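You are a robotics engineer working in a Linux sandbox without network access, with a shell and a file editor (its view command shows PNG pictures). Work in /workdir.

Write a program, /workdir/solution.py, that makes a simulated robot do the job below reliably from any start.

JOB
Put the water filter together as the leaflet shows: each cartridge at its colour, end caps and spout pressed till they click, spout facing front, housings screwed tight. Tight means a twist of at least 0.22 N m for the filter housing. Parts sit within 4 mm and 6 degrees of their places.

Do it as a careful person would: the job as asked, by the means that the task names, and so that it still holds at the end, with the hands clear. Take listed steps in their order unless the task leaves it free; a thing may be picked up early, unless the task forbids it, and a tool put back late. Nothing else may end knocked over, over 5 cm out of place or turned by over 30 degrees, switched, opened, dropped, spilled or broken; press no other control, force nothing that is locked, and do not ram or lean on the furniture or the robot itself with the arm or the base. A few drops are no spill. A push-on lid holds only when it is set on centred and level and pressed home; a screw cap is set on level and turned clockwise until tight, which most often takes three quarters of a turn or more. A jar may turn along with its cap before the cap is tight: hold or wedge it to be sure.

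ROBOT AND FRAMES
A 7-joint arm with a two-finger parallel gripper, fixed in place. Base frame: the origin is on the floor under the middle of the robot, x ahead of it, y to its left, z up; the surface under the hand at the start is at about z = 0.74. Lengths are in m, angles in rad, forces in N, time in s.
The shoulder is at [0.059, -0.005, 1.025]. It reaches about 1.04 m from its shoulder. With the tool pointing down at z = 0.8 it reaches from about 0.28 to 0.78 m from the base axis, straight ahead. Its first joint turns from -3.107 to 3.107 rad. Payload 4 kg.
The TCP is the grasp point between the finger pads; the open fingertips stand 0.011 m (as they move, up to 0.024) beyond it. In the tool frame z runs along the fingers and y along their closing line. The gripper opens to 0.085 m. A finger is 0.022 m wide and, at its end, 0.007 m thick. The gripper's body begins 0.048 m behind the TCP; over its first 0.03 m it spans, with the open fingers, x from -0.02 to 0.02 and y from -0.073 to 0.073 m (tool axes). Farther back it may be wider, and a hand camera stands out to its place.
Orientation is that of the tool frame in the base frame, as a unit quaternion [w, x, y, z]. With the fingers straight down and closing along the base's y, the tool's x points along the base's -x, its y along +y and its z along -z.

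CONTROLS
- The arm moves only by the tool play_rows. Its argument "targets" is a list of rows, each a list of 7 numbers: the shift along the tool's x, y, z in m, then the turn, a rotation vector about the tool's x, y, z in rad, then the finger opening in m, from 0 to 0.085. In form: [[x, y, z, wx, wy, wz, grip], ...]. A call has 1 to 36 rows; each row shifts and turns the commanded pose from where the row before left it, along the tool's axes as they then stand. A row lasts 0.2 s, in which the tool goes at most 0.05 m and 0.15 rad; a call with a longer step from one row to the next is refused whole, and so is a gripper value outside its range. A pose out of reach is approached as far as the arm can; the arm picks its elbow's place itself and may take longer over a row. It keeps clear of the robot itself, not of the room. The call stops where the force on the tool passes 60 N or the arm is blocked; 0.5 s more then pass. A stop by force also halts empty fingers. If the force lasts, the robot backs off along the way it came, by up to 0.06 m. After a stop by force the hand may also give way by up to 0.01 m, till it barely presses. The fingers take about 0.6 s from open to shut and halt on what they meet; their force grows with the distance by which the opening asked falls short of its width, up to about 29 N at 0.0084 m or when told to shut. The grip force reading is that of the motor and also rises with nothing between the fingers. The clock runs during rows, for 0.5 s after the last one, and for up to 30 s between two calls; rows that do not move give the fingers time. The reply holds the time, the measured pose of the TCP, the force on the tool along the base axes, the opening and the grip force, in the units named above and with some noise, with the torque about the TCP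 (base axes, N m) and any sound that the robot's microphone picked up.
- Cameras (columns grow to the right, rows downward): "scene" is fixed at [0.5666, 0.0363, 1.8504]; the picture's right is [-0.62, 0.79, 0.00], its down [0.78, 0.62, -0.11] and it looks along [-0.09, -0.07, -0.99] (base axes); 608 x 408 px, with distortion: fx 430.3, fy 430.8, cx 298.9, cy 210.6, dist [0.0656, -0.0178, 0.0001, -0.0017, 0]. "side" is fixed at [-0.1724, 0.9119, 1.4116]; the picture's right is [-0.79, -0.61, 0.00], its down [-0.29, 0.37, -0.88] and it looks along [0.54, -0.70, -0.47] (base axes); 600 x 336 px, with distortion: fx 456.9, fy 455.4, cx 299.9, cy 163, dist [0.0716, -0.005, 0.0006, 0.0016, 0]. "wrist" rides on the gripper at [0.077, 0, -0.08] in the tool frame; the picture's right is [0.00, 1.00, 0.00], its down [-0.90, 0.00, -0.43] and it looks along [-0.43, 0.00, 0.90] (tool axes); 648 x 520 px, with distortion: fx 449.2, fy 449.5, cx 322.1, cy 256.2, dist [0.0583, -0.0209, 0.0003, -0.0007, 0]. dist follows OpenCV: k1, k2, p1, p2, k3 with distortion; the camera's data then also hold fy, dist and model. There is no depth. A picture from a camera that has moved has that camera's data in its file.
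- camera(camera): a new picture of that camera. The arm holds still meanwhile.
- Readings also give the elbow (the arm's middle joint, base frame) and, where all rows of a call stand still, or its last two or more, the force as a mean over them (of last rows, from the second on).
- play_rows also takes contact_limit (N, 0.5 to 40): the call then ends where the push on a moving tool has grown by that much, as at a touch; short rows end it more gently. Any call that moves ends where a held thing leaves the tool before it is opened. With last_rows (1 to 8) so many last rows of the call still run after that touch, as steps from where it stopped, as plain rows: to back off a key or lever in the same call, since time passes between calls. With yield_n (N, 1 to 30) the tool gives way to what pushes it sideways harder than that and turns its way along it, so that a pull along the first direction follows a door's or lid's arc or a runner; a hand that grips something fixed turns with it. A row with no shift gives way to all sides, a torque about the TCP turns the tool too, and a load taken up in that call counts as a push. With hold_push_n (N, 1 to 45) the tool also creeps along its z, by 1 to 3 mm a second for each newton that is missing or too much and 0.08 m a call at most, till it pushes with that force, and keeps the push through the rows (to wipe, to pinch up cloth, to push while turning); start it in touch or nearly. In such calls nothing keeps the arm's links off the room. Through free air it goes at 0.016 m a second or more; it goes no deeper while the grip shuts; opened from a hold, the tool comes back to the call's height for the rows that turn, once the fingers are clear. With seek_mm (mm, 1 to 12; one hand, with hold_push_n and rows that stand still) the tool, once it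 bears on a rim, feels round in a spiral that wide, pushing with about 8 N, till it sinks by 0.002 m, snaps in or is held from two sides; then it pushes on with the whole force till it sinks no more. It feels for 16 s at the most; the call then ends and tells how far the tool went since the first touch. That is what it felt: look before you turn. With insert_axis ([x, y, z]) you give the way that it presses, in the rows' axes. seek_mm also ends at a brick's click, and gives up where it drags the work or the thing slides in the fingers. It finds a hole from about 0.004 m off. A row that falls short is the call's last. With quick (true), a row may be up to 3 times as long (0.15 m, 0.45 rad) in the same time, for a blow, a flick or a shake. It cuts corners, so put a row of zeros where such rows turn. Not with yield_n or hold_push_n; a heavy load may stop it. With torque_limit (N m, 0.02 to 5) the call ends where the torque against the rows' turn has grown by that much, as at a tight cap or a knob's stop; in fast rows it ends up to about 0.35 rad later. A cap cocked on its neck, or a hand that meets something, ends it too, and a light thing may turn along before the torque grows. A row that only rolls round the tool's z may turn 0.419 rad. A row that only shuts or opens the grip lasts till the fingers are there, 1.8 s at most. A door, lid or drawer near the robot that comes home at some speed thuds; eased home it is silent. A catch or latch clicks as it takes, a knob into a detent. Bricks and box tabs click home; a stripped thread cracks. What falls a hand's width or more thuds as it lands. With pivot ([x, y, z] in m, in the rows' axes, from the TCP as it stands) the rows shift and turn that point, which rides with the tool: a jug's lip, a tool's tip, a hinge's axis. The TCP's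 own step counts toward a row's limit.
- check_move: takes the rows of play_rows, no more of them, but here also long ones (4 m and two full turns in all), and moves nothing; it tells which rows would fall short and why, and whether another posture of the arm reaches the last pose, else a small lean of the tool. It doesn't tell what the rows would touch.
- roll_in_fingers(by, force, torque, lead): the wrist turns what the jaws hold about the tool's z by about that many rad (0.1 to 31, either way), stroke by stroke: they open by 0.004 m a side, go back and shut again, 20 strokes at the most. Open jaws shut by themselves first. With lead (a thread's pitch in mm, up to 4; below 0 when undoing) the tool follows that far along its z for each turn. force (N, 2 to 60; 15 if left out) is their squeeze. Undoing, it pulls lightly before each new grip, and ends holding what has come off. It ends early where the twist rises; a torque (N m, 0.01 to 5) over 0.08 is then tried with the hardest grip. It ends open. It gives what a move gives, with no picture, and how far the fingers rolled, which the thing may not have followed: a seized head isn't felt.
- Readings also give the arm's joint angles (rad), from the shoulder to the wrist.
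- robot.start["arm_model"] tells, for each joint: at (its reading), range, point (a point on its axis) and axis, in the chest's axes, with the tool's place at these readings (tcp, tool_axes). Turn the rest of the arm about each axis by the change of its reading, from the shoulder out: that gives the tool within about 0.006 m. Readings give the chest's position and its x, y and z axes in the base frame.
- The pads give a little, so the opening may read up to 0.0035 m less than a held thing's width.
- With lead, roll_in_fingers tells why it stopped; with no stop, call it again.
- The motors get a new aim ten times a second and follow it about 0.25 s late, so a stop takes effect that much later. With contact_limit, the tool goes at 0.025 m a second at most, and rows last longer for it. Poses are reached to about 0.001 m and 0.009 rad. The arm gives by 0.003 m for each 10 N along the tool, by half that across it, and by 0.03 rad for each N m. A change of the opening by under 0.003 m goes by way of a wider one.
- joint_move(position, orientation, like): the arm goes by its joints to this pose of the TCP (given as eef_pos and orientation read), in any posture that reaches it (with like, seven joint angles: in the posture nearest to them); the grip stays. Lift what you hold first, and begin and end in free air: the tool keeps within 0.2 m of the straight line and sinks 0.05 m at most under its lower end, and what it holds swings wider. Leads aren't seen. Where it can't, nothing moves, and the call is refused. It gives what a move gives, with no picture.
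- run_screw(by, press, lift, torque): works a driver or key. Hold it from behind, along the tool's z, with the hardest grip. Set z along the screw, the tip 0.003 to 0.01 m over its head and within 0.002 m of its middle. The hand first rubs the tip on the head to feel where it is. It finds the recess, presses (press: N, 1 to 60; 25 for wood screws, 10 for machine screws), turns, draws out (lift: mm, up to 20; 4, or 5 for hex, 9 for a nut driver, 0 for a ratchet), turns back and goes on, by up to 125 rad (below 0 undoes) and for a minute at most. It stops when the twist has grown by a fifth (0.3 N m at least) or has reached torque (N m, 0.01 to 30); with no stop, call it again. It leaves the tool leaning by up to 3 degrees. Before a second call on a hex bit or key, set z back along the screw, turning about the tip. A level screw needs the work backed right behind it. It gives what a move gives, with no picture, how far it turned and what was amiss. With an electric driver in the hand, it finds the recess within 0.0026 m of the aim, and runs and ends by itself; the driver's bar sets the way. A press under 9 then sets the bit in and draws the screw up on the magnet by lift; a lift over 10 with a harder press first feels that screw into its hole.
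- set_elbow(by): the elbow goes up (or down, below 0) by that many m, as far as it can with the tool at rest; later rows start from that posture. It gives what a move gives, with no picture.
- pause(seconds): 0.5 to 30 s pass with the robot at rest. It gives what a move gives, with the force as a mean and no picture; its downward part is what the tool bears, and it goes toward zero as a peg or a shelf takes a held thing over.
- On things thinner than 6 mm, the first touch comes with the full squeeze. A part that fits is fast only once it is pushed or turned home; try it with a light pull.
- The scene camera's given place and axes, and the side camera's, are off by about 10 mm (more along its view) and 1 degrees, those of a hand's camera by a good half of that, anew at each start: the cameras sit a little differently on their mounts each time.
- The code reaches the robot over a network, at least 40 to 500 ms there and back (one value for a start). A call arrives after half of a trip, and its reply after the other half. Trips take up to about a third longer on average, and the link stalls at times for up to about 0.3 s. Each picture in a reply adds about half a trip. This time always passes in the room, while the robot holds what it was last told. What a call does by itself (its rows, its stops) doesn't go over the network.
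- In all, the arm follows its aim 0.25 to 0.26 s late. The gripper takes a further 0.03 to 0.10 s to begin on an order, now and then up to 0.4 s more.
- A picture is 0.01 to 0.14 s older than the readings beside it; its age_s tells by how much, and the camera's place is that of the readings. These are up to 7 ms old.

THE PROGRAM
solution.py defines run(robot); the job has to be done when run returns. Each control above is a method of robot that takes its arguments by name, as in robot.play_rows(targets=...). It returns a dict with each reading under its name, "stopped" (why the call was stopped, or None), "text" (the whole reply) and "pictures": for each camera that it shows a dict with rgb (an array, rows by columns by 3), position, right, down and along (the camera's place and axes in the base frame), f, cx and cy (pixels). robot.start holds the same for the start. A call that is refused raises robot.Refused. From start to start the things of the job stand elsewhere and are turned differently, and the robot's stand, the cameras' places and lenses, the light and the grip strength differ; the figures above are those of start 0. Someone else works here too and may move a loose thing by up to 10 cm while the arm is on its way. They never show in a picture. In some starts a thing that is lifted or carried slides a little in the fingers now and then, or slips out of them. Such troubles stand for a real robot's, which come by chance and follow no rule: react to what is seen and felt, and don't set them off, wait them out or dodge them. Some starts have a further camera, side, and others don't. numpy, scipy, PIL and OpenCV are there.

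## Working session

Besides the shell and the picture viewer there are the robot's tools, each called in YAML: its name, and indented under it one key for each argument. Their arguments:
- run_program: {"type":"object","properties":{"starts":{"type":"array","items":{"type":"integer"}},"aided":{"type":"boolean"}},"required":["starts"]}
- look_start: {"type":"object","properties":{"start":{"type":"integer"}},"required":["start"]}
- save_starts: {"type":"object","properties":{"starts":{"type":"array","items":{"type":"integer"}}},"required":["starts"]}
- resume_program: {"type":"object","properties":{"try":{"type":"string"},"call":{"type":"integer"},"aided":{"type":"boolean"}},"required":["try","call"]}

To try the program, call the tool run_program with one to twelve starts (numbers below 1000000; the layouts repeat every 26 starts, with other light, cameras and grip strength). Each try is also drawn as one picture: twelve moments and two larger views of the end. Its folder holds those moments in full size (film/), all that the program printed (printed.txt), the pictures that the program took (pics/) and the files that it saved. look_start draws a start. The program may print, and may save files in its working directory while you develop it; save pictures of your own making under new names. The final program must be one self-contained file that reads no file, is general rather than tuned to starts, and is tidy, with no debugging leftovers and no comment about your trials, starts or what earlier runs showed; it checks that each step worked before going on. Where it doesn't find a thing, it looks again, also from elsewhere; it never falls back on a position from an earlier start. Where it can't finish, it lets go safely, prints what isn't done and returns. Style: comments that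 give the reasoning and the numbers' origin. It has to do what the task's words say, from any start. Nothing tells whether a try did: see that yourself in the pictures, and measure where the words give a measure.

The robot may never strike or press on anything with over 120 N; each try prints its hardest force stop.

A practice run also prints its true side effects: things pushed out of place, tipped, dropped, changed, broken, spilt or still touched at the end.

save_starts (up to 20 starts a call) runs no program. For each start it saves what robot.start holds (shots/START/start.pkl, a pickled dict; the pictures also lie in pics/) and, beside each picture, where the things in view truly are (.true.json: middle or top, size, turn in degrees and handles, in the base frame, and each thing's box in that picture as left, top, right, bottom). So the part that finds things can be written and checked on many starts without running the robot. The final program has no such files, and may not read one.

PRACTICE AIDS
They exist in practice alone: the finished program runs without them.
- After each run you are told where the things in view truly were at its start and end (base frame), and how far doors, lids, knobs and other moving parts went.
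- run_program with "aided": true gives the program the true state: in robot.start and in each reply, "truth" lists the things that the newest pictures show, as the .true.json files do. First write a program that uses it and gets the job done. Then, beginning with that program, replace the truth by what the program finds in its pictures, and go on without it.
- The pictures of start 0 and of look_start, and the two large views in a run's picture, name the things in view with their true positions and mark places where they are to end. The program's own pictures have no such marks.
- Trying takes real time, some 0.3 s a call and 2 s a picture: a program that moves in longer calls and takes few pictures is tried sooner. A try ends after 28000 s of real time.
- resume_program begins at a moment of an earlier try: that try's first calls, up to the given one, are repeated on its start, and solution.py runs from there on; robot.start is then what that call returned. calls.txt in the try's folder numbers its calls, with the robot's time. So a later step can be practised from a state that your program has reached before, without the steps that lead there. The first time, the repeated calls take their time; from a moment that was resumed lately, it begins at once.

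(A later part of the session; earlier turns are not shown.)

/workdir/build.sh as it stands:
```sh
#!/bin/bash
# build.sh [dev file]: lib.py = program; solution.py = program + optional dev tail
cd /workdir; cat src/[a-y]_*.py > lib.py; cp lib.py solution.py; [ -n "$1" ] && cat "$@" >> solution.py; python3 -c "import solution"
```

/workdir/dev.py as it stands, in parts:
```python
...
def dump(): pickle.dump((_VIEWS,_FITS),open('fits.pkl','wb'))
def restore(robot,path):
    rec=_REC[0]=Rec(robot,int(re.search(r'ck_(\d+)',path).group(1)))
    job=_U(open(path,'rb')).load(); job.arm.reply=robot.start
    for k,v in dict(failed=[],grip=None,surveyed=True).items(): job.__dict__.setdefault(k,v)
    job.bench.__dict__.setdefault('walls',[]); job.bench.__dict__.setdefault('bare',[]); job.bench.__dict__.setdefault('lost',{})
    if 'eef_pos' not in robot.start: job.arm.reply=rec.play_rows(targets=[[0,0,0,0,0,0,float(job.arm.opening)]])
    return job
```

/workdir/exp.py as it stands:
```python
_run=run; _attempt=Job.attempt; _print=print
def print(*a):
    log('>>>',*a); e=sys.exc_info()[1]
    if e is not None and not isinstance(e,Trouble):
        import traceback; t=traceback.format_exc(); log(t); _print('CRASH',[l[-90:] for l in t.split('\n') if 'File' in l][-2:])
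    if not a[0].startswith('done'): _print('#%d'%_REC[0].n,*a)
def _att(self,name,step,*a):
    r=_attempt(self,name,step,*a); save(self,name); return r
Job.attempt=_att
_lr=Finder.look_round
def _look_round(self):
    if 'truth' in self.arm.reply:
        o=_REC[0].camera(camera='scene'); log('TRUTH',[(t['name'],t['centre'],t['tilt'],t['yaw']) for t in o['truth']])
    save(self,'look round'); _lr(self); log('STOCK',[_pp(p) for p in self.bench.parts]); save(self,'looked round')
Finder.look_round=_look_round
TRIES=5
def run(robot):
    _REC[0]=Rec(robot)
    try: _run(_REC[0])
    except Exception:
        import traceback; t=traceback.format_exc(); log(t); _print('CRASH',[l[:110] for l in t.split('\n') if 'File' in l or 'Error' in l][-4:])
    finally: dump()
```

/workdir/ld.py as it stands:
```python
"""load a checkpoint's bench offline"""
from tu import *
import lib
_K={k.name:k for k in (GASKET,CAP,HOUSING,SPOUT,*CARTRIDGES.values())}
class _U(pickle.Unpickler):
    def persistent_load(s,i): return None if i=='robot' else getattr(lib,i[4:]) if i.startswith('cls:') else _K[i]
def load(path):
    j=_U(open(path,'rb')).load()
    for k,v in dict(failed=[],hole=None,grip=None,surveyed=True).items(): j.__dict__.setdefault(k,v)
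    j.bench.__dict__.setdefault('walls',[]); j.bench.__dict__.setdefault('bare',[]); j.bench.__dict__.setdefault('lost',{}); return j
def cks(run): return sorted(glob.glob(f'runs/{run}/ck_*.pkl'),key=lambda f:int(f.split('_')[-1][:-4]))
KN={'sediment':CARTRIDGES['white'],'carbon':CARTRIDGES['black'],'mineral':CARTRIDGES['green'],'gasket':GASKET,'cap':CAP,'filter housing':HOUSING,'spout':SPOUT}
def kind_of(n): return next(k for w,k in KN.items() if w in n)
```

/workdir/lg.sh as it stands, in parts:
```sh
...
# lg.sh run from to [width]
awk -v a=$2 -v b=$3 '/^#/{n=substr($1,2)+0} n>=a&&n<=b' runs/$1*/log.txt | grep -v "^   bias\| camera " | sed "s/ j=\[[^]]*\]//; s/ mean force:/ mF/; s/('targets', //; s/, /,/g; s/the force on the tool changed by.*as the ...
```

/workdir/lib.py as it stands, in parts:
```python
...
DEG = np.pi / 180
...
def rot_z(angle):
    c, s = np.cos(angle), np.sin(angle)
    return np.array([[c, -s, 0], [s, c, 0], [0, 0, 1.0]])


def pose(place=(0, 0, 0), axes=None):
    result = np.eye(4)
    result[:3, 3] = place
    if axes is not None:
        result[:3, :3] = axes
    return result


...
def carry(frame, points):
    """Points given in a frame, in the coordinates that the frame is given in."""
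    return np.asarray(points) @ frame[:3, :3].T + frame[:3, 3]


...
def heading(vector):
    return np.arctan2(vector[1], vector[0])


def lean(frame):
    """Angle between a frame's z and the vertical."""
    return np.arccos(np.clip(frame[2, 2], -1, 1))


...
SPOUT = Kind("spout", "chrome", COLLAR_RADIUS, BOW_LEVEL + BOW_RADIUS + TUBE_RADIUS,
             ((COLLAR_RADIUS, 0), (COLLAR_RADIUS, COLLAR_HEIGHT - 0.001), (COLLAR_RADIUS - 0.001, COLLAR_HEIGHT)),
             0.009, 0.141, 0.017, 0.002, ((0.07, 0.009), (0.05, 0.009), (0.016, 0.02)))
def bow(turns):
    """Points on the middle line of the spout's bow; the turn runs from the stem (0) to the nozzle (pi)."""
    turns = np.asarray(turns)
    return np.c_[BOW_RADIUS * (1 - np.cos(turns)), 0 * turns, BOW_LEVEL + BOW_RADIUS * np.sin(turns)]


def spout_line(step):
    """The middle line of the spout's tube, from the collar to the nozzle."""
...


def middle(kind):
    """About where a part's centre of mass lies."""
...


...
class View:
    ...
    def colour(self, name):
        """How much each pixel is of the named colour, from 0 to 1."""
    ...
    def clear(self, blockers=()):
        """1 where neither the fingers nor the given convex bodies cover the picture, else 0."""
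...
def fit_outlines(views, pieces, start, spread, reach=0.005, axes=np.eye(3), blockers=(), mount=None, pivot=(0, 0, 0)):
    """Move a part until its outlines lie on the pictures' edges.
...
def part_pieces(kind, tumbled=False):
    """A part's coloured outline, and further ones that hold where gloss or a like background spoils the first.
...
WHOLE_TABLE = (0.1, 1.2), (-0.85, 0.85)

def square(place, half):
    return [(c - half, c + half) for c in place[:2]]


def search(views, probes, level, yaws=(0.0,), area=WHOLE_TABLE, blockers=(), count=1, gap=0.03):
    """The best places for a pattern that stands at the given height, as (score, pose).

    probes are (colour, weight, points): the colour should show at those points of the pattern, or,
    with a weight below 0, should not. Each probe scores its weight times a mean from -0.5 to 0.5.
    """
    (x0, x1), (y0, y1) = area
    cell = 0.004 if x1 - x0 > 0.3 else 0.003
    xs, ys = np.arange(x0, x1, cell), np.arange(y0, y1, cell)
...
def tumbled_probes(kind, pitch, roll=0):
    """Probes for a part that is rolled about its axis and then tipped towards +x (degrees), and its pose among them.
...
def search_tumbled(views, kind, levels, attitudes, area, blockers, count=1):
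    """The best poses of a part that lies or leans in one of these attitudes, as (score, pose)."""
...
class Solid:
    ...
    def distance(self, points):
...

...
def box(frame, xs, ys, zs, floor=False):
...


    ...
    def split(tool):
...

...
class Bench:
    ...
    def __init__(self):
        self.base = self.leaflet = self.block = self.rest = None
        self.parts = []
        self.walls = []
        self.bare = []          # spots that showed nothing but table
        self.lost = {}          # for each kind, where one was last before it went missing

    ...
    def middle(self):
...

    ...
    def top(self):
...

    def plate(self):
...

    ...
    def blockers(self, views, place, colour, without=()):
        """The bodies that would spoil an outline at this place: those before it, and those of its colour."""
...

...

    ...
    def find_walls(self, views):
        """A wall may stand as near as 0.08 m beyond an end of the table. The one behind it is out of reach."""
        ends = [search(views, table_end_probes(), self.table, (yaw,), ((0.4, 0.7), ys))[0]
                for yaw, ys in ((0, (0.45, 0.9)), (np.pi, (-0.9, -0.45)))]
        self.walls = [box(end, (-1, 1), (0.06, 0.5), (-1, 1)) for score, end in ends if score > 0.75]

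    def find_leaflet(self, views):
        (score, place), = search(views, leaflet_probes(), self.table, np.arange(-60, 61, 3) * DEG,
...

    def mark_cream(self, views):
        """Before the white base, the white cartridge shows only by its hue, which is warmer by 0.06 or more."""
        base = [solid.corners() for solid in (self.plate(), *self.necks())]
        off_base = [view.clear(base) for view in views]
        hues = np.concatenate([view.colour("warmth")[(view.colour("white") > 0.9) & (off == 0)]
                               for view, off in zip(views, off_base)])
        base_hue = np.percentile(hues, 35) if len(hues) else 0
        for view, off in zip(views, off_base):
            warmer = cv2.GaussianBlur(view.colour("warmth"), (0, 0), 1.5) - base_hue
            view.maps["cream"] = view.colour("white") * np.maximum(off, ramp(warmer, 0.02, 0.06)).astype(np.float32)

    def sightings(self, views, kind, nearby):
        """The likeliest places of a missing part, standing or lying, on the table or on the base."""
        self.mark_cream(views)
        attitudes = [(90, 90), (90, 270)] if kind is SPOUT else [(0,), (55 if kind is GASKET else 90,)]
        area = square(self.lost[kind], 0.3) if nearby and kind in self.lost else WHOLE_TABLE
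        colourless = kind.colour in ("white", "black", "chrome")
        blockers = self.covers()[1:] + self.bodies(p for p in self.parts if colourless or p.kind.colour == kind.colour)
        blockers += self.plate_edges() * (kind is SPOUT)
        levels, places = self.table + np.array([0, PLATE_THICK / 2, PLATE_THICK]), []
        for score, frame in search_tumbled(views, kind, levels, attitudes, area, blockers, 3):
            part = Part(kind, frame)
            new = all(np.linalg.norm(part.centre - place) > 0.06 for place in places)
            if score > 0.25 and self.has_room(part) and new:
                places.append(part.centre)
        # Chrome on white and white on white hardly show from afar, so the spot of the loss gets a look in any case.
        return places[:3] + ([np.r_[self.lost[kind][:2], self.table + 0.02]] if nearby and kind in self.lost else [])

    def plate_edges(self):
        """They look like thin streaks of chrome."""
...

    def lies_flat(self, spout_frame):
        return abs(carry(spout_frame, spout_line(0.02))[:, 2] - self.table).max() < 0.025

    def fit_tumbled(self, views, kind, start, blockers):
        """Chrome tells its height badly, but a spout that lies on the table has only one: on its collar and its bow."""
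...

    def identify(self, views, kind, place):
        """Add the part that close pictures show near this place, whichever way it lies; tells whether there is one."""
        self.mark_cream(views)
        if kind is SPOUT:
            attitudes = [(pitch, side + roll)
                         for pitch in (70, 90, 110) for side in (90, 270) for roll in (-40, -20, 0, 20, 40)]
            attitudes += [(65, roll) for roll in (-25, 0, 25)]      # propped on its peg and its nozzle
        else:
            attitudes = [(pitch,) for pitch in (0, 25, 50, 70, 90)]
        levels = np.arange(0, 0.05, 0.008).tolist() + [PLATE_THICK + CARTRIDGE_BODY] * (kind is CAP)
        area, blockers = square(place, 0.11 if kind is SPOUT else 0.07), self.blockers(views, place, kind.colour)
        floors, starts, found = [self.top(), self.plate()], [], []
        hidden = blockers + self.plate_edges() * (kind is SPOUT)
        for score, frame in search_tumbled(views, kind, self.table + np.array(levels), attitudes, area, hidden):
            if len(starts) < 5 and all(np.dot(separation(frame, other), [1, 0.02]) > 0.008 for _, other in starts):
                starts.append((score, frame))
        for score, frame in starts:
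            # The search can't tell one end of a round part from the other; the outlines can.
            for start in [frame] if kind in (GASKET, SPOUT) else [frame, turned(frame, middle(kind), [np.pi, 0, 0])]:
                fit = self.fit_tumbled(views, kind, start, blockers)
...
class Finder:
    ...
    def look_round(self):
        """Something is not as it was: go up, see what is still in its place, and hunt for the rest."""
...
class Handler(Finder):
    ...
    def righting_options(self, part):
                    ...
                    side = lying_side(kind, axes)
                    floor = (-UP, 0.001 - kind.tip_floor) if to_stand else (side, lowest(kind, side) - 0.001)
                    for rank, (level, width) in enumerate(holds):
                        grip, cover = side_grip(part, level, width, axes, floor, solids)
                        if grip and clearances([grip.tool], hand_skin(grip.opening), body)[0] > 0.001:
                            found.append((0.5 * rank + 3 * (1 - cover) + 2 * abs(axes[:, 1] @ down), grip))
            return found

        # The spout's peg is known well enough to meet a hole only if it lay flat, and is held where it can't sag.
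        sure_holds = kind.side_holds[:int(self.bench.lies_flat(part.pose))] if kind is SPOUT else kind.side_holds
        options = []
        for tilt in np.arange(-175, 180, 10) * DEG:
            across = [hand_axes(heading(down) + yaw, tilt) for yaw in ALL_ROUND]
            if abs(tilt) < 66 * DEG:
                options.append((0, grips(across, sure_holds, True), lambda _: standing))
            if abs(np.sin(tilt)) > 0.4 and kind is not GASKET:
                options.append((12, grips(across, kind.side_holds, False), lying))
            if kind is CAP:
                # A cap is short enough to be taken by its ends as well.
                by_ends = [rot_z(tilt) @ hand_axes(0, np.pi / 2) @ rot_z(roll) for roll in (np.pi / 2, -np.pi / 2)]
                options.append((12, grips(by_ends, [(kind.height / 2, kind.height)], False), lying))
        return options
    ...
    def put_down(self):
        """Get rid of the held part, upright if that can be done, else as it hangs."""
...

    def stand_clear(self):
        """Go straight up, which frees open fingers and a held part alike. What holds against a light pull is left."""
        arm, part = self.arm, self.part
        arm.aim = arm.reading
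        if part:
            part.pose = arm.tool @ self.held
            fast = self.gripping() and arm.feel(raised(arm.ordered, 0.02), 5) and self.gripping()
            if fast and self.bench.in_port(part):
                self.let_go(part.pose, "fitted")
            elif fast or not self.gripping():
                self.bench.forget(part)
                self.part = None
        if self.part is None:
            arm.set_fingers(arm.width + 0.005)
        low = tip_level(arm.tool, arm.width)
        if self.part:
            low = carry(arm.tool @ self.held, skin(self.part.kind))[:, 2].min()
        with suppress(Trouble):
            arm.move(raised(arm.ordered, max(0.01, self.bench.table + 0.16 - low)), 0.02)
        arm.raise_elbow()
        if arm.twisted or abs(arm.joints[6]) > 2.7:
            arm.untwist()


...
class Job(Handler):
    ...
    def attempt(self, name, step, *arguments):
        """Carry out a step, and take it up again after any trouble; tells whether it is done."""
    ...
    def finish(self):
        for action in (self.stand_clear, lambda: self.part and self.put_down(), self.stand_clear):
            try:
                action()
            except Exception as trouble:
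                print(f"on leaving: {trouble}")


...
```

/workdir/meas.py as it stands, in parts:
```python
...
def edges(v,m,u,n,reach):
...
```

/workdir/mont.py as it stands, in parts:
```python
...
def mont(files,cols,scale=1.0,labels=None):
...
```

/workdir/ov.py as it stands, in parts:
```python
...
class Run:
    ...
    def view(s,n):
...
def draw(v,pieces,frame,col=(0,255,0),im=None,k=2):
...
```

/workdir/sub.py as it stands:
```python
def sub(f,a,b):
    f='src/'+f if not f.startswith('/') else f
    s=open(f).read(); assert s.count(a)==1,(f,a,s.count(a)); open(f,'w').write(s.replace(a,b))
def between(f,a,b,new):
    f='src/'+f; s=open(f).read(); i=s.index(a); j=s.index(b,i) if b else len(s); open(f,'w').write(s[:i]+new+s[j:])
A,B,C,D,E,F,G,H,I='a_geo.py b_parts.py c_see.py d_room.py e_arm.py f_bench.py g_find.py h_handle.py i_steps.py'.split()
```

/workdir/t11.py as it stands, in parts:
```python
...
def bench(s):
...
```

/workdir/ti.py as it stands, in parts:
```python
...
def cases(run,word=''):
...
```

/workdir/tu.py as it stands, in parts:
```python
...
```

View /workdir/v/a.png

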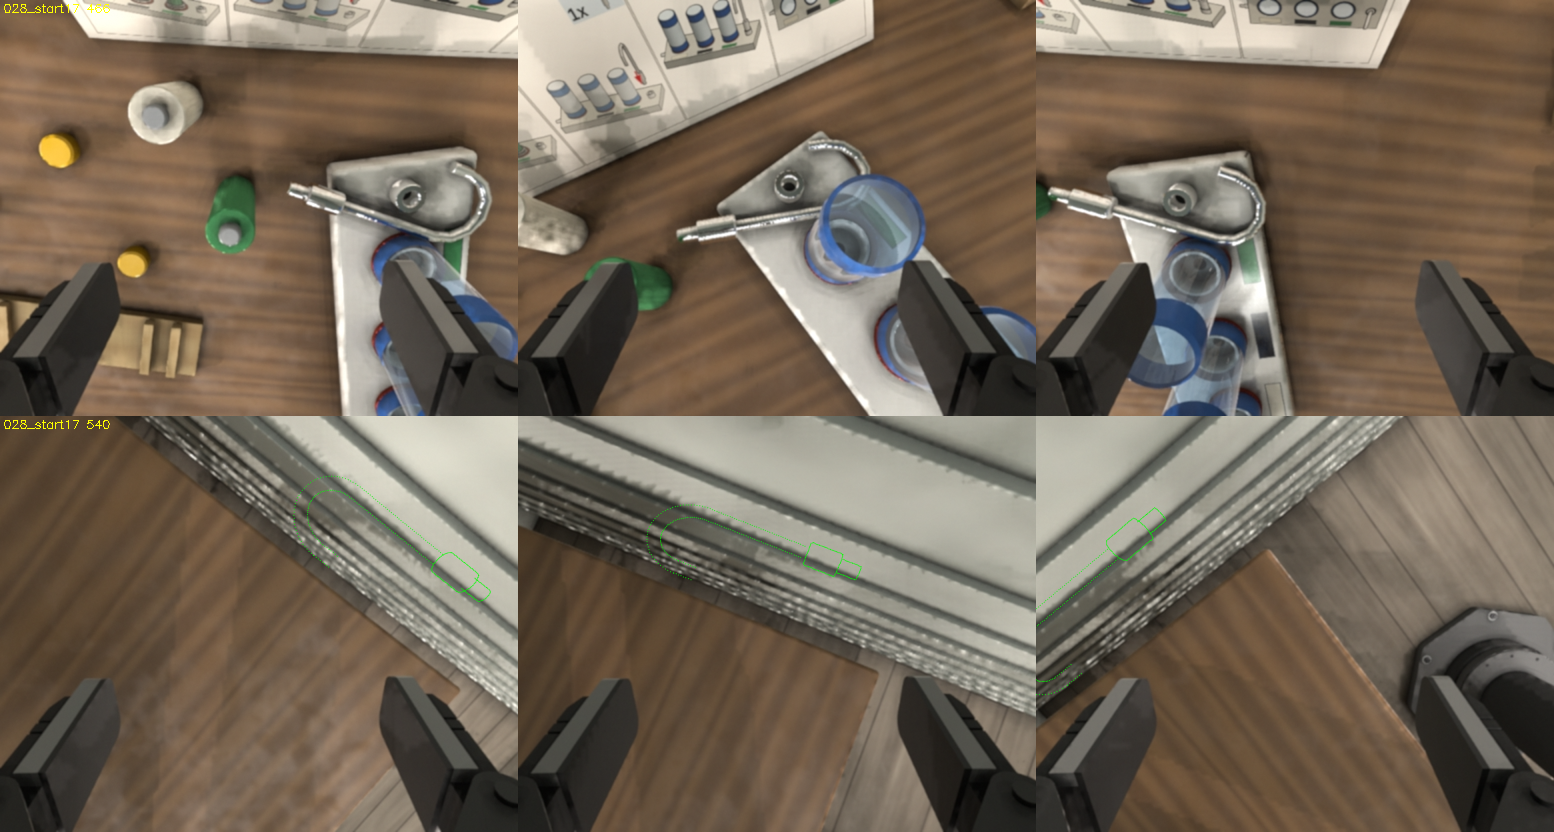

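```bash
cd /workdir; cat > t35.py <<'E'
from ti import *
from ld import _K
run,n,name,place,cams,truth,old=cases('028_start17/','spout')[1]
ck=[f for f in cks(run) if int(f.split('_')[-1][:-4])<n][-1]; j=load(ck); b=j.bench; kind=SPOUT
R=Run(run+'/'); views=[R.view(k) for k in cams]
att=[(pitch, side + roll) for pitch in (70, 90, 110) for side in (90, 270) for roll in (-40, -20, 0, 20, 40)]
bl=b.blockers(views,place,'chrome')
res=search_tumbled(views,kind,b.table+np.arange(0,.05,.008),att,square(place,.11),bl+b.plate_edges())
for s,f in res[:6]:
    fit=b.fit_tumbled(views,kind,f,bl)
    fa=fit_outlines(views,[p._replace(colour='any') for p in part_pieces(SPOUT)],f,[.004,.004,.003,.05,.05,.05],.004,blockers=bl,pivot=middle(SPOUT))
    print(round(s,2),np.round(carry(f,[.028,0,.0675])*1000),round(lean(f)/DEG),'q',round(fit.quality,2),round(fit.seen,2),np.round(carry(fit.pose,[.028,0,.0675])*1000),'any',round(fa.quality,2),np.round(carry(fa.pose,[.028,0,.0675])*1000),round(lean(fa.pose)/DEG))
f=res[0][1]
im=[draw(v,part_pieces(kind,True),f) for v in views]
ch=[cv2.resize(cv2.cvtColor((v.colour('chrome')*v.clear(bl+b.plate_edges())*200+55*v.clear(bl+b.plate_edges())).astype(np.uint8),cv2.COLOR_GRAY2BGR),None,fx=2,fy=2) for v in views]
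cv2.imwrite('v/a.png',mont(im+ch,3,.4,['']*6))
E
python3 t35.py
```

```text
0.6 [682.  38. 773.] 90 q 0.29 0.92 [683.  33. 770.] any 0.43 [682.  35. 774.] 94
0.57 [685.  41. 781.] 90 q 0.29 0.92 [683.  33. 770.] any 0.37 [684.  38. 777.] 89
0.54 [684.  44. 774.] 90 q 0.23 0.91 [685.  39. 775.] any 0.3 [685.  44. 776.] 88
0.54 [681.  41. 766.] 90 q 0.23 0.92 [682.  36. 769.] any 0.44 [681.  36. 769.] 94
0.53 [687.  44. 782.] 90 q 0.24 0.91 [685.  37. 774.] any 0.31 [685.  41. 781.] 91
0.52 [678.  27. 786.] 110 q 0.25 0.9 [681.  32. 777.] any 0.38 [680.  30. 782.] 105
```

View /workdir/v/a.png

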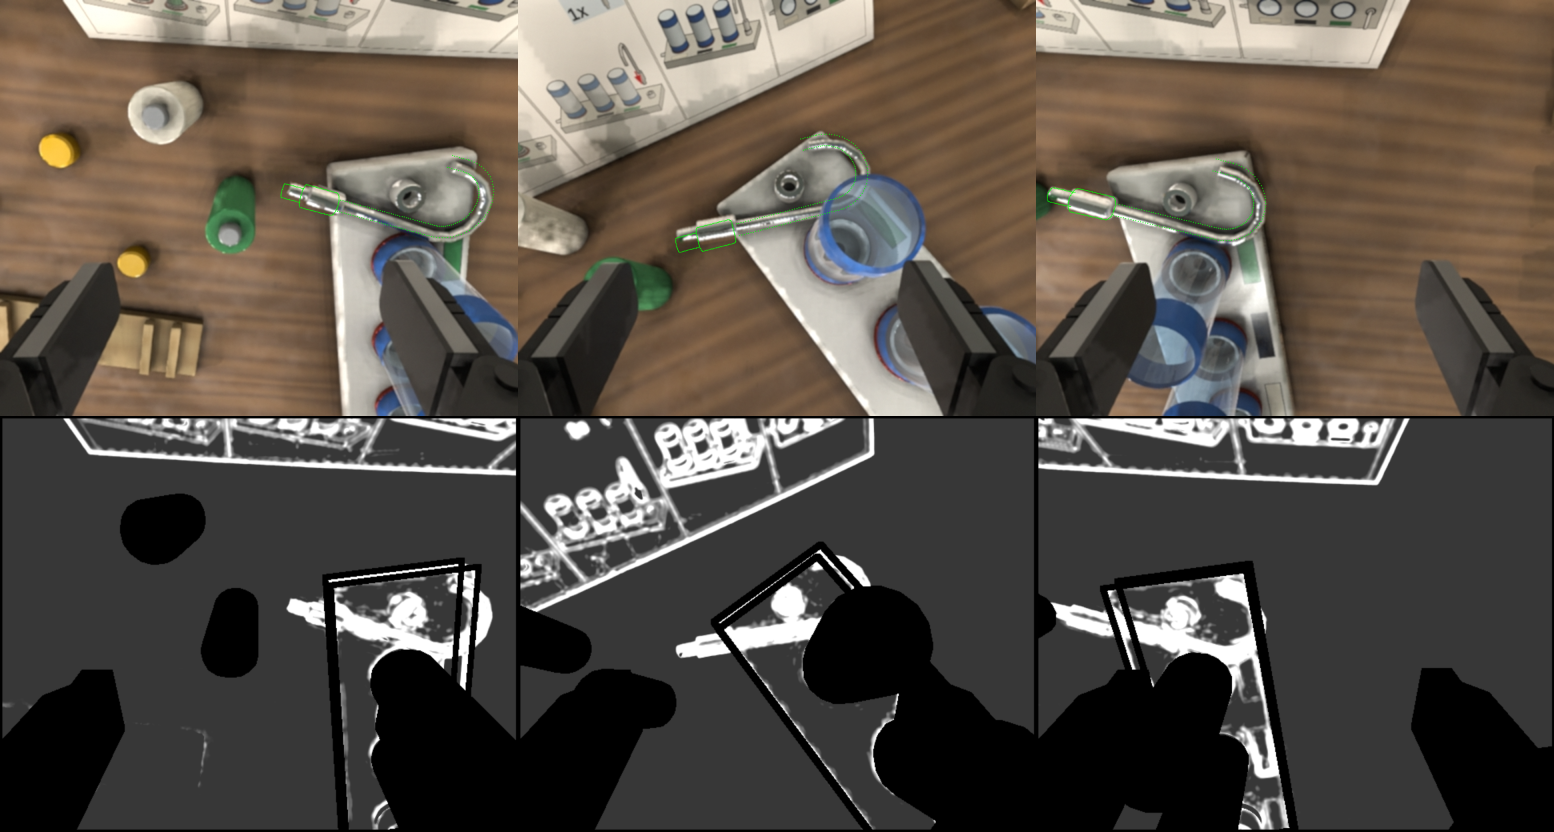

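```bash
cd /workdir; cat > e5.py <<'EOF'
from sub import *
between(F,'    def lies_flat(self','    def identify(self','''    def level_under(self, spout_frame):
        """The height of the table or of the base, if a spout lies flat on that; else None."""
        heights = carry(spout_frame, spout_line(0.02))[:, 2]
        if abs(heights - self.table).max() < 0.025:
            return self.table
        over_base = self.plate().distance(carry(spout_frame, middle(SPOUT))) < 0.02
        return self.base[2, 3] if over_base and abs(heights - self.base[2, 3] - 0.008).max() < 0.015 else None

    def fit_tumbled(self, views, kind, start, blockers):
        """Chrome tells its height badly, but a spout that lies flat has only one: on its collar and its bow."""
        if kind is not SPOUT or self.level_under(start) is None:
            spread = [0.006] * 3 + [0.2, 0.2, 0.2 * (kind is SPOUT)]
            fit = fit_outlines(views, part_pieces(kind, True), start, spread, 0.006,
                               start[:3, :3], blockers, pivot=middle(kind))
            if kind is not SPOUT or self.level_under(fit.pose) is None:
                return fit
            start = fit.pose
        flat = tumbled_probes(SPOUT, 92, 90 if start[2, 1] > 0 else 270)[1]
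        place = np.r_[carry(start, middle(SPOUT))[:2], self.level_under(start)]
        return fit_outlines(views, part_pieces(SPOUT), pose(place, rot_z(heading(start[:, 2]))) @ flat,
                            [0.004, 0.004, 0, 0, 0, 0.05], 0.004, blockers=blockers, pivot=middle(SPOUT))

''')
sub(H,'''        # The spout's peg is known well enough to meet a hole only if it lay flat, and is held where it can't sag.
        sure_holds = kind.side_holds[:int(self.bench.lies_flat(part.pose))] if kind is SPOUT else kind.side_holds
''','''        sure_holds = kind.side_holds
        if kind is SPOUT:
            # Its peg is known well enough to meet a hole only if it lay on the table, and is held where it can't sag.
            sure_holds = sure_holds[:1] if self.bench.level_under(part.pose) == self.bench.table else ()
''')
sub(F,'''        self.walls = []
''','''        self.walls = []
        self.area = (0.2, 1.0), WHOLE_TABLE[1]      # where a fallen part can lie and be reached
''')
sub(F,'''        self.walls = [box(end, (-1, 1), (0.06, 0.5), (-1, 1)) for score, end in ends if score > 0.75]
''','''        self.walls = [box(end, (-1, 1), (0.06, 0.5), (-1, 1)) for score, end in ends if score > 0.75]
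        self.area = self.area[0], [end[1, 3] if score > 0.75 else y for (score, end), y in zip(ends, WHOLE_TABLE[1])]
''')
sub(F,"for yaw, ys in ((0, (0.45, 0.9)), (np.pi, (-0.9, -0.45)))]","for yaw, ys in ((np.pi, (-0.9, -0.45)), (0, (0.45, 0.9)))]")
sub(F,'''    def mark_cream(self, views):''','''    def square(self, place, half):
        """The area round a place, as far as it lies on the table: the walls' streaks would pass for chrome."""
        return [np.clip(np.clip(c, *limits) + np.array([-half, half]), *limits) for c, limits in zip(place, self.area)]

    def mark_cream(self, views):''')
sub(F,"area = square(self.lost[kind], 0.3) if nearby and kind in self.lost else WHOLE_TABLE","area = self.square(self.lost[kind], 0.3) if nearby and kind in self.lost else self.area")
sub(F,"        area, blockers = square(place, 0.11 if kind is SPOUT else 0.07), self.blockers(views, place, kind.colour)\n","        area, blockers = self.square(place, 0.11 if kind is SPOUT else 0.07), self.blockers(views, place, kind.colour)\n")
between(C,'def square(place, half):','def search(views','')
sub(H,'''    def stand_clear(self):''','''    def stand_clear(self, height=0.16):''')
sub(H,"self.bench.table + 0.16 - low","self.bench.table + height - low")
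sub(I,'''        for action in (self.stand_clear, lambda: self.part and self.put_down(), self.stand_clear):''','''        """Put down whatever is still held, and lift the hand 0.1 m over the spout's top."""
        for action in (self.stand_clear, lambda: self.part and self.put_down(), lambda: self.stand_clear(0.3)):''')
sub('/workdir/ld.py',"j.bench.__dict__.setdefault('walls',[]);","j.bench.__dict__.setdefault('area',((.2,1),(-.68,.68))); j.bench.__dict__.setdefault('walls',[]);")
sub('/workdir/dev.py',"job.bench.__dict__.setdefault('walls',[]);","job.bench.__dict__.setdefault('area',((.2,1),(-.68,.68))); job.bench.__dict__.setdefault('walls',[]);")
EOF
python3 e5.py; ./build.sh; python3 unused.py; python3 ti.py 028_start17/ spout 7; grep -n "checkpoint" runs/028_start17/log.txt | tail -12 | head -4; cat > t36.py <<'E'
from ld import *
for d in sorted(glob.glob('runs/02[78]_*')):
    b=load(cks(d[5:])[0]).bench; print(d[5:],[np.round(w.frame[:2,3]-np.array([0,.28*np.sign(w.frame[1,3])]),3).tolist() for w in b.walls],end='; ')
E
python3 t36.py
```

```text
unused def run
2342 {100: 250, 120: 0, 130: 0, 140: 0, 150: 0}
028_start17 #455 spout NOT FOUND; true ('filter spout', [0.681, 0.034, 0.776], 92, -59.0)
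028_start17 #466 spout NOT FOUND; true ('filter spout', [0.681, 0.034, 0.776], 92, -59.0)
028_start17 #475 spout NOT FOUND; true ('filter spout', [0.681, 0.034, 0.776], 92, -59.0)
028_start17 #484 spout NOT FOUND; true ('filter spout', [0.681, 0.034, 0.776], 92, -59.0)
028_start17 #518 spout NOT FOUND; true ('filter spout', [0.681, 0.034, 0.776], 92, -59.0)
028_start17 #529 spout NOT FOUND; true ('filter spout', [0.681, 0.034, 0.776], 92, -59.0)
028_start17 #540 spout NOT FOUND; true ('filter spout', [0.681, 0.034, 0.776], 92, -59.0)
947:=== checkpoint housing green call 399
991:=== checkpoint look round call 419
1251:=== checkpoint looked round call 540
1259:=== checkpoint look round call 543
027_start1 [[0.559, 0.75], [0.46, -0.636]]; 027_start10 [[0.46, -0.585]]; 027_start13 [[0.55, 0.732], [0.463, -0.687]]; 027_start15 [[0.46, -0.582]]; 027_start17 [[0.46, -0.681]]; 027_start20 [[0.46, 0.666], [0.532, -0.735]]; 027_start21 [[0.46, -0.645]]; 027_start24 [[0.46, -0.576]]; 027_start5 [[0.568, 0.735], [0.46, -0.678]]; 027_start8 [[0.574, 0.723], [0.46, -0.681]]; 028_start10 [[0.46, -0.585]]; 028_start13 [[0.55, 0.732], [0.472, -0.687]]; 028_start14 [[0.529, 0.723], [0.46, -0.675]]; 028_start15 [[0.46, -0.582]]; 028_start17 [[0.46, -0.675]]; 028_start20 [[0.46, 0.666], [0.544, -0.735]]; 028_start24 [[0.46, -0.576]]; 028_start5 [[0.574, 0.735], [0.46, -0.678]]; 
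```

```bash
cd /workdir; sed -i 's/square(place,.11)/b.square(place,.11)/; s/^    print(round(s,2)/    print(b.level_under(f),min(x.distance(carry(fit.pose,skin(kind))).min() for x in (b.top(),b.plate())),round(s,2)/' t35.py; python3 t35.py
```

```text
0.7673606602560136 1.214306433183765e-17 0.6 [682.  38. 773.] 90 q 0.21 0.92 [684.  35. 776.] any 0.43 [682.  35. 774.] 94
0.7673606602560136 1.214306433183765e-17 0.57 [685.  41. 781.] 90 q 0.2 0.92 [684.  37. 776.] any 0.37 [684.  38. 777.] 89
0.7673606602560136 0.000502660033736467 0.54 [684.  44. 774.] 90 q 0.19 0.92 [684.  39. 776.] any 0.3 [685.  44. 776.] 88
None -0.008393109410223297 0.54 [681.  41. 766.] 90 q 0.23 0.92 [682.  36. 769.] any 0.44 [681.  36. 769.] 94
None 1.214306433183765e-17 0.53 [687.  44. 782.] 90 q 0.22 0.92 [684.  35. 776.] any 0.31 [685.  41. 781.] 91
None 1.214306433183765e-17 0.52 [678.  27. 786.] 110 q 0.22 0.9 [682.  36. 776.] any 0.38 [680.  30. 782.] 105
```

```bash
cd /workdir; python3 - <<'EOF'
from sub import *
between(F,'        place = np.r_[carry(start, middle(SPOUT))[:2], self.level_under(start)]','    def identify(self','''        place = np.r_[carry(start, middle(SPOUT))[:2], self.level_under(start)]
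        # On the white base its shadow looks like chrome too, but has softer edges.
        pieces = [piece._replace(colour="any") if place[2] > self.table else piece for piece in part_pieces(SPOUT)]
        return fit_outlines(views, pieces, pose(place, rot_z(heading(start[:, 2]))) @ flat,
                            [0.004, 0.004, 0, 0, 0, 0.05], 0.004, blockers=blockers, pivot=middle(SPOUT))

''')
EOF
./build.sh; python3 t35.py; python3 ti.py 028_start17/ spout 7;  cat > exp_r.py <<'E'
def run(robot):
    try:
        job=restore(robot,'/workdir/runs/028_start17/ck_419.pkl')
        job.look_round(); job.attempt('spout',job.fit_spout); job.finish()
    finally: dump()
E
./build.sh dev.py exp.py exp_r.py
```

```text
0.7673606602560136 1.214306433183765e-17 0.6 [682.  38. 773.] 90 q 0.45 0.89 [680.  35. 776.] any 0.43 [682.  35. 774.] 94
0.7673606602560136 0.0011545849428695812 0.57 [685.  41. 781.] 90 q 0.33 0.92 [684.  40. 776.] any 0.37 [684.  38. 777.] 89
0.7673606602560136 0.0022103553703458137 0.54 [684.  44. 774.] 90 q 0.33 0.91 [684.  41. 776.] any 0.3 [685.  44. 776.] 88
None -0.008393109410223297 0.54 [681.  41. 766.] 90 q 0.23 0.92 [682.  36. 769.] any 0.44 [681.  36. 769.] 94
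None 1.214306433183765e-17 0.53 [687.  44. 782.] 90 q 0.35 0.91 [681.  35. 776.] any 0.31 [685.  41. 781.] 91
None 1.214306433183765e-17 0.52 [678.  27. 786.] 110 q 0.45 0.89 [680.  35. 776.] any 0.38 [680.  30. 782.] 105
028_start17 #455 spout NOT FOUND; true ('filter spout', [0.681, 0.034, 0.776], 92, -59.0)
028_start17 #466 spout c=[680.0, 35.0, 776.0] L92 roll-0 err=[-1.0, 1.0, -0.0] trueL=92
028_start17 #475 spout c=[682.0, 35.0, 776.0] L92 roll-0 err=[1.0, 1.0, -0.0] trueL=92
028_start17 #484 spout NOT FOUND; true ('filter spout', [0.681, 0.034, 0.776], 92, -59.0)
028_start17 #518 spout NOT FOUND; true ('filter spout', [0.681, 0.034, 0.776], 92, -59.0)
028_start17 #529 spout NOT FOUND; true ('filter spout', [0.681, 0.034, 0.776], 92, -59.0)
028_start17 #540 spout NOT FOUND; true ('filter spout', [0.681, 0.034, 0.776], 92, -59.0)
```

resume_program:
  try: "028_start17"
  call: 419
  aided: true

```text
start 17: the program ran to its end; ended at 1377 s after 136 calls; force stops 0; side effects: filter spout was dropped, not set down; filter housing was dropped, not set down; filter housing was dropped, not set down; picture: runs/032_start17/film.png
truly, at the start (base frame, m): water filter base middle [0.537, -0.005, 0.763], turned 12.0 degrees; housing gasket middle [0.499, 0.408, 0.758], turned -96.0 degrees; sediment cartridge middle [0.734, 0.217, 0.786], turned -70.0 degrees; housing gasket middle [0.49, 0.324, 0.758], turned -96.0 degrees; carbon cartridge middle [0.774, 0.399, 0.786], turned -70.0 degrees; housing gasket middle [0.48, 0.239, 0.758], turned -96.0 degrees; mineral cartridge middle [0.656, 0.168, 0.786], turned -70.0 degrees; cartridge end cap middle [0.628, 0.405, 0.747], turned -55.0 degrees; filter housing middle [0.493, -0.237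, 0.795], turned -65.0 degrees; cartridge end cap middle [0.688, 0.321, 0.747], turned -71.0 degrees; filter housing middle [0.51, -0.349, 0.795], turned -74.0 degrees; cartridge end cap middle [0.582, 0.264, 0.747], turned -117.0 degrees; filter housing middle [0.678, -0.22, 0.795], turned -178.0 degrees; filter spout middle [0.783, -0.321, 0.831], turned -84.0 degrees; gasket rest middle [0.49, 0.324, 0.748], turned -96.0 degrees
truly, at the end (base frame, m): water filter base middle [0.536, -0.003, 0.763], turned 11.0 degrees; housing gasket middle [0.611, 0.011, 0.77], turned -74.0 degrees; sediment cartridge middle [0.734, 0.217, 0.786], turned -70.0 degrees; housing gasket middle [0.524, -0.004, 0.77], turned -150.0 degrees; carbon cartridge middle [0.774, 0.399, 0.786], turned -70.0 degrees; housing gasket middle [0.439, -0.022, 0.77], turned -116.0 degrees; mineral cartridge middle [0.656, 0.168, 0.786], turned -70.0 degrees; cartridge end cap middle [0.628, 0.405, 0.747], turned -55.0 degrees; filter housing middle [0.438, -0.022, 0.828], turned -49.0 degrees; cartridge end cap middle [0.688, 0.321, 0.747], turned -71.0 degrees; filter housing middle [0.525, -0.005, 0.828], turned -47.0 degrees; cartridge end cap middle [0.582, 0.264, 0.747], turned -117.0 degrees; filter housing middle [0.611, 0.012, 0.828], turned -178.0 degrees; filter spout middle [0.681, -0.003, 0.854], turned 11.0 degrees; water filter leaflet middle [0.879, 0.079, 0.873], turned -89.0 degrees
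```

```bash
cd /workdir; grep -v "^   off\|^   bias\| camera " runs/032_start17/log.txt | grep "set_down\|let_go\|>>>\|choose_grip\|identify\|heard\|grasp\|finish" | sed 's/ j=\[[^]]*\]//; s/the force on the tool changed by.*as the tool got/TOUCH/; s/mean force[^|]*//' | cut -c1-200; grep -i "spout" runs/028_start17/printed.txt | head -3
```

```text
   identify spout near [856.8, -116.9, 749.4]: False (7.8s)
   identify spout near [452.8, 59.1, 749.4]: False (8.1s)
   identify spout near [672.8, 43.1, 777.4]: spout loose [668.9, 35.7, 775.9] L92 (8.9s)
   choose_grip spout loose [668.9, 35.7, 775.9] L92 grip=[0.0, 16.6, 14.5] tilt=95 w=20 (0.7s)
#483 1215.3  hold_still<set_fingers<grasp 1 p=[668.3, 93.7, 794.6] F=[-1.0, 0.4, 0.8] M=[0.02, 0.02, 0.02] w=24.8/0 
#484 1216.6  hold_still<set_fingers<grasp 1 p=[668.4, 93.7, 794.6] F=[0.1, -0.3, 0.6] M=[0.02, 0.01, 0.02] w=20.0/23 
#488 1222.5  move<travel<set_down 7 p=[668.9, 93.6, 950.0] F=[0.3, -0.4, -0.9] M=[0.02, 0.03, 0.03] w=20.0/23 
#489 1230.6  move<travel<set_down 36 p=[484.4, -403.0, 949.7] F=[0.1, 0.3, -0.8] M=[-0.03, 0.01, -0.02] w=19.7/23 
#490 1233.9  move<travel<set_down 12 p=[341.7, -501.8, 949.3] F=[-0.5, 0.4, -0.9] M=[-0.05, 0.0, -0.01] w=19.7/23 
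#491 1236.1  move<travel<set_down 7 p=[341.2, -501.2, 823.4] F=[-0.3, 0.0, 0.0] M=[-0.02, 0.01, 0.01] w=19.7/23 
#492 1238.9  feel<set_down<pick [('targets', 9), ('contact_limit', 3)] p=[340.9, -501.4, 799.0] F=[-0.6, -1.1, 0.0] M=[0.02, 0.05, -0.01] w=19.7/23 
#493 1242.5  feel<set_down<pick [('targets', 14), ('contact_limit', 3)] p=[341.3, -501.9, 766.4] F=[-0.7, 0.0, 0.2] M=[-0.03, 0.03, 0.01] w=19.7/23 stopped in row 14: TOUCH
#494 1243.7  hold_still<set_fingers<let_go 1 p=[341.4, -501.9, 766.4] F=[0.3, -0.3, -0.1] M=[0.03, -0.01, -0.04] w=30.4/0 
#495 1245.5  move<let_go<set_down 5 p=[337.7, -504.0, 801.6] F=[0.2, 0.6, 0.2] M=[0.01, -0.01, -0.03] w=30.4/0 
   identify spout near [381.2, -458.7, 757.4]: spout loose [382.2, -458.7, 747.9] L92 (9.8s)
   choose_grip spout loose [382.2, -458.7, 747.9] L92 grip=[-0.0, 19.7, 77.0] tilt=65 w=9 (0.2s)
#515 1294.3  hold_still<set_fingers<grasp 1 p=[398.5, -469.5, 767.6] F=[0.1, 0.8, 0.2] M=[0.0, 0.0, 0.01] w=14.6/0 
#516 1295.5  hold_still<set_fingers<grasp 1 p=[398.5, -469.4, 767.5] F=[0.2, 0.1, 0.1] M=[0.02, 0.01, -0.05] w=8.5/23 
#533 1337.6  hold_still<set_fingers<let_go 1 p=[671.5, 43.7, 867.7] F=[0.2, -0.5, 0.1] M=[-0.01, -0.04, -0.01] w=18.6/0 
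#534 1340.1  move<let_go<rest_spout 8 p=[660.6, 105.7, 897.5] F=[0.5, -0.1, 0.6] M=[0.01, -0.03, 0.04] w=18.6/0 
   choose_grip spout loose [698.4, 29.0, 853.1] L5 grip=[16.4, 0.0, 147.8] tilt=5 w=9 (0.7s)
#544 1359.3  hold_still<set_fingers<grasp 1 p=[704.9, 30.3, 930.7] F=[0.6, -0.1, -0.4] M=[0.0, -0.04, 0.01] w=13.9/0 
#545 1360.5  hold_still<set_fingers<grasp 1 p=[704.9, 30.3, 930.7] F=[0.0, -0.3, 0.0] M=[-0.01, -0.03, 0.02] w=8.7/23 
#549 1368.1  feel<press_till_click<turn_in_port [('targets', 5), ('contact_limit', 4)] p=[679.0, 7.6, 931.0] F=[2.2, -0.5, -0.8] M=[0.02, -0.03, 0.01] w=8.7/23 heard: snap | stopped in row 5: TOUCH
#550 1369.3  hold_still<set_fingers<let_go 1 p=[678.0, 7.8, 932.1] F=[-0.7, 0.1, 0.5] M=[-0.03, 0.03, -0.02] w=19.0/0 
#551 1371.2  move<let_go<turn_in_port 5 p=[677.2, 10.3, 967.3] F=[0.4, -0.5, 0.4] M=[0.03, 0.04, 0.04] w=19.0/0 
>>> done: spout
#553 1373.6  move<stand_clear<finish 2 p=[677.9, 10.1, 976.6] F=[0.4, 0.5, 0.2] M=[-0.01, 0.0, 0.01] w=23.4/0 
#540 spout: the hand can't get at the spout
#581 spout: the hand can't get at the spout
#638 spout: the hand can't get at the spout
```

```bash
cd /workdir; tail -5 runs/032_start17/log.txt | cut -c1-160; echo 'def run(robot): robot.pause(seconds=0.5)' > solution.py
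```

```text
   off [0.7, -0.2, -0.7] [0.0, -0.0, 0.0]
#554 1374.6  hold_still<set_fingers<stand_clear 1 p=[677.8, 10.1, 976.5] F=[0.6, 0.0, 0.2] M=[0.04, 0.0, 0.01] w=28.6/0 j=[0.0, 0.8, -0.0, 0.9, 0.1, 1.4, -1.5] 
   off [-0.1, -0.0, -0.1] [-0.0, 0.0, 0.0]
#555 1377.0  move<stand_clear<<lambda> 8 p=[677.6, 10.1, 1064.6] F=[0.4, -0.2, -0.1] M=[0.01, -0.01, 0.01] w=28.6/0 j=[0.1, 0.8, -0.0, 0.6, 0.1, 1.7, -1.4] 
   off [-0.3, -0.0, 0.4] [0.0, -0.0, 0.0]
```

resume_program:
  try: "028_start17"
  call: 419
  aided: true

```text
start 17: the program ran to its end; ended at 1083 s after 1 calls; force stops 0; side effects: filter spout was dropped, not set down; filter housing was dropped, not set down; filter housing was dropped, not set down; picture: runs/033_start17/film.png
truly, at the start (base frame, m): water filter base middle [0.537, -0.005, 0.763], turned 12.0 degrees; housing gasket middle [0.499, 0.408, 0.758], turned -96.0 degrees; sediment cartridge middle [0.734, 0.217, 0.786], turned -70.0 degrees; housing gasket middle [0.49, 0.324, 0.758], turned -96.0 degrees; carbon cartridge middle [0.774, 0.399, 0.786], turned -70.0 degrees; housing gasket middle [0.48, 0.239, 0.758], turned -96.0 degrees; mineral cartridge middle [0.656, 0.168, 0.786], turned -70.0 degrees; cartridge end cap middle [0.628, 0.405, 0.747], turned -55.0 degrees; filter housing middle [0.493, -0.237, 0.795], turned -65.0 degrees; cartridge end cap middle [0.688, 0.321, 0.747], turned -71.0 degrees; filter housing middle [0.51, -0.349, 0.795], turned -74.0 degrees; cartridge end cap middle [0.582, 0.264, 0.747], turned -117.0 degrees; filter housing middle [0.678, -0.22, 0.795], turned -178.0 degrees; filter spout middle [0.783, -0.321, 0.831], turned -84.0 degrees; gasket rest middle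 [0.49, 0.324, 0.748], turned -96.0 degrees
truly, at the end (base frame, m): water filter base middle [0.536, -0.003, 0.763], turned 11.0 degrees; housing gasket middle [0.611, 0.011, 0.77], turned -74.0 degrees; sediment cartridge middle [0.734, 0.217, 0.786], turned -70.0 degrees; housing gasket middle [0.524, -0.004, 0.77], turned -150.0 degrees; carbon cartridge middle [0.774, 0.399, 0.786], turned -70.0 degrees; housing gasket middle [0.439, -0.022, 0.77], turned -116.0 degrees; mineral cartridge middle [0.656, 0.168, 0.786], turned -70.0 degrees; cartridge end cap middle [0.628, 0.405, 0.747], turned -55.0 degrees; filter housing middle [0.438, -0.022, 0.828], turned -49.0 degrees; cartridge end cap middle [0.688, 0.321, 0.747], turned -71.0 degrees; filter housing middle [0.525, -0.005, 0.828], turned -47.0 degrees; cartridge end cap middle [0.582, 0.264, 0.747], turned -117.0 degrees; filter housing middle [0.611, 0.012, 0.828], turned -178.0 degrees; filter spout middle [0.681, 0.034, 0.776], turned -59.0 degrees; water filter leaflet middle [0.879, 0.079, 0.873], turned -89.0 degrees; gasket rest middle [0.49, 0.324, 0.748], turned -96.0 degrees
```

```bash
cd /workdir; ./build.sh; python3 unused.py; cp solution.py final_v2.py; rm -rf src_034; cp -r src src_034
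```

```text
unused def run
2344 {100: 250, 120: 0, 130: 0, 140: 0, 150: 0}
```

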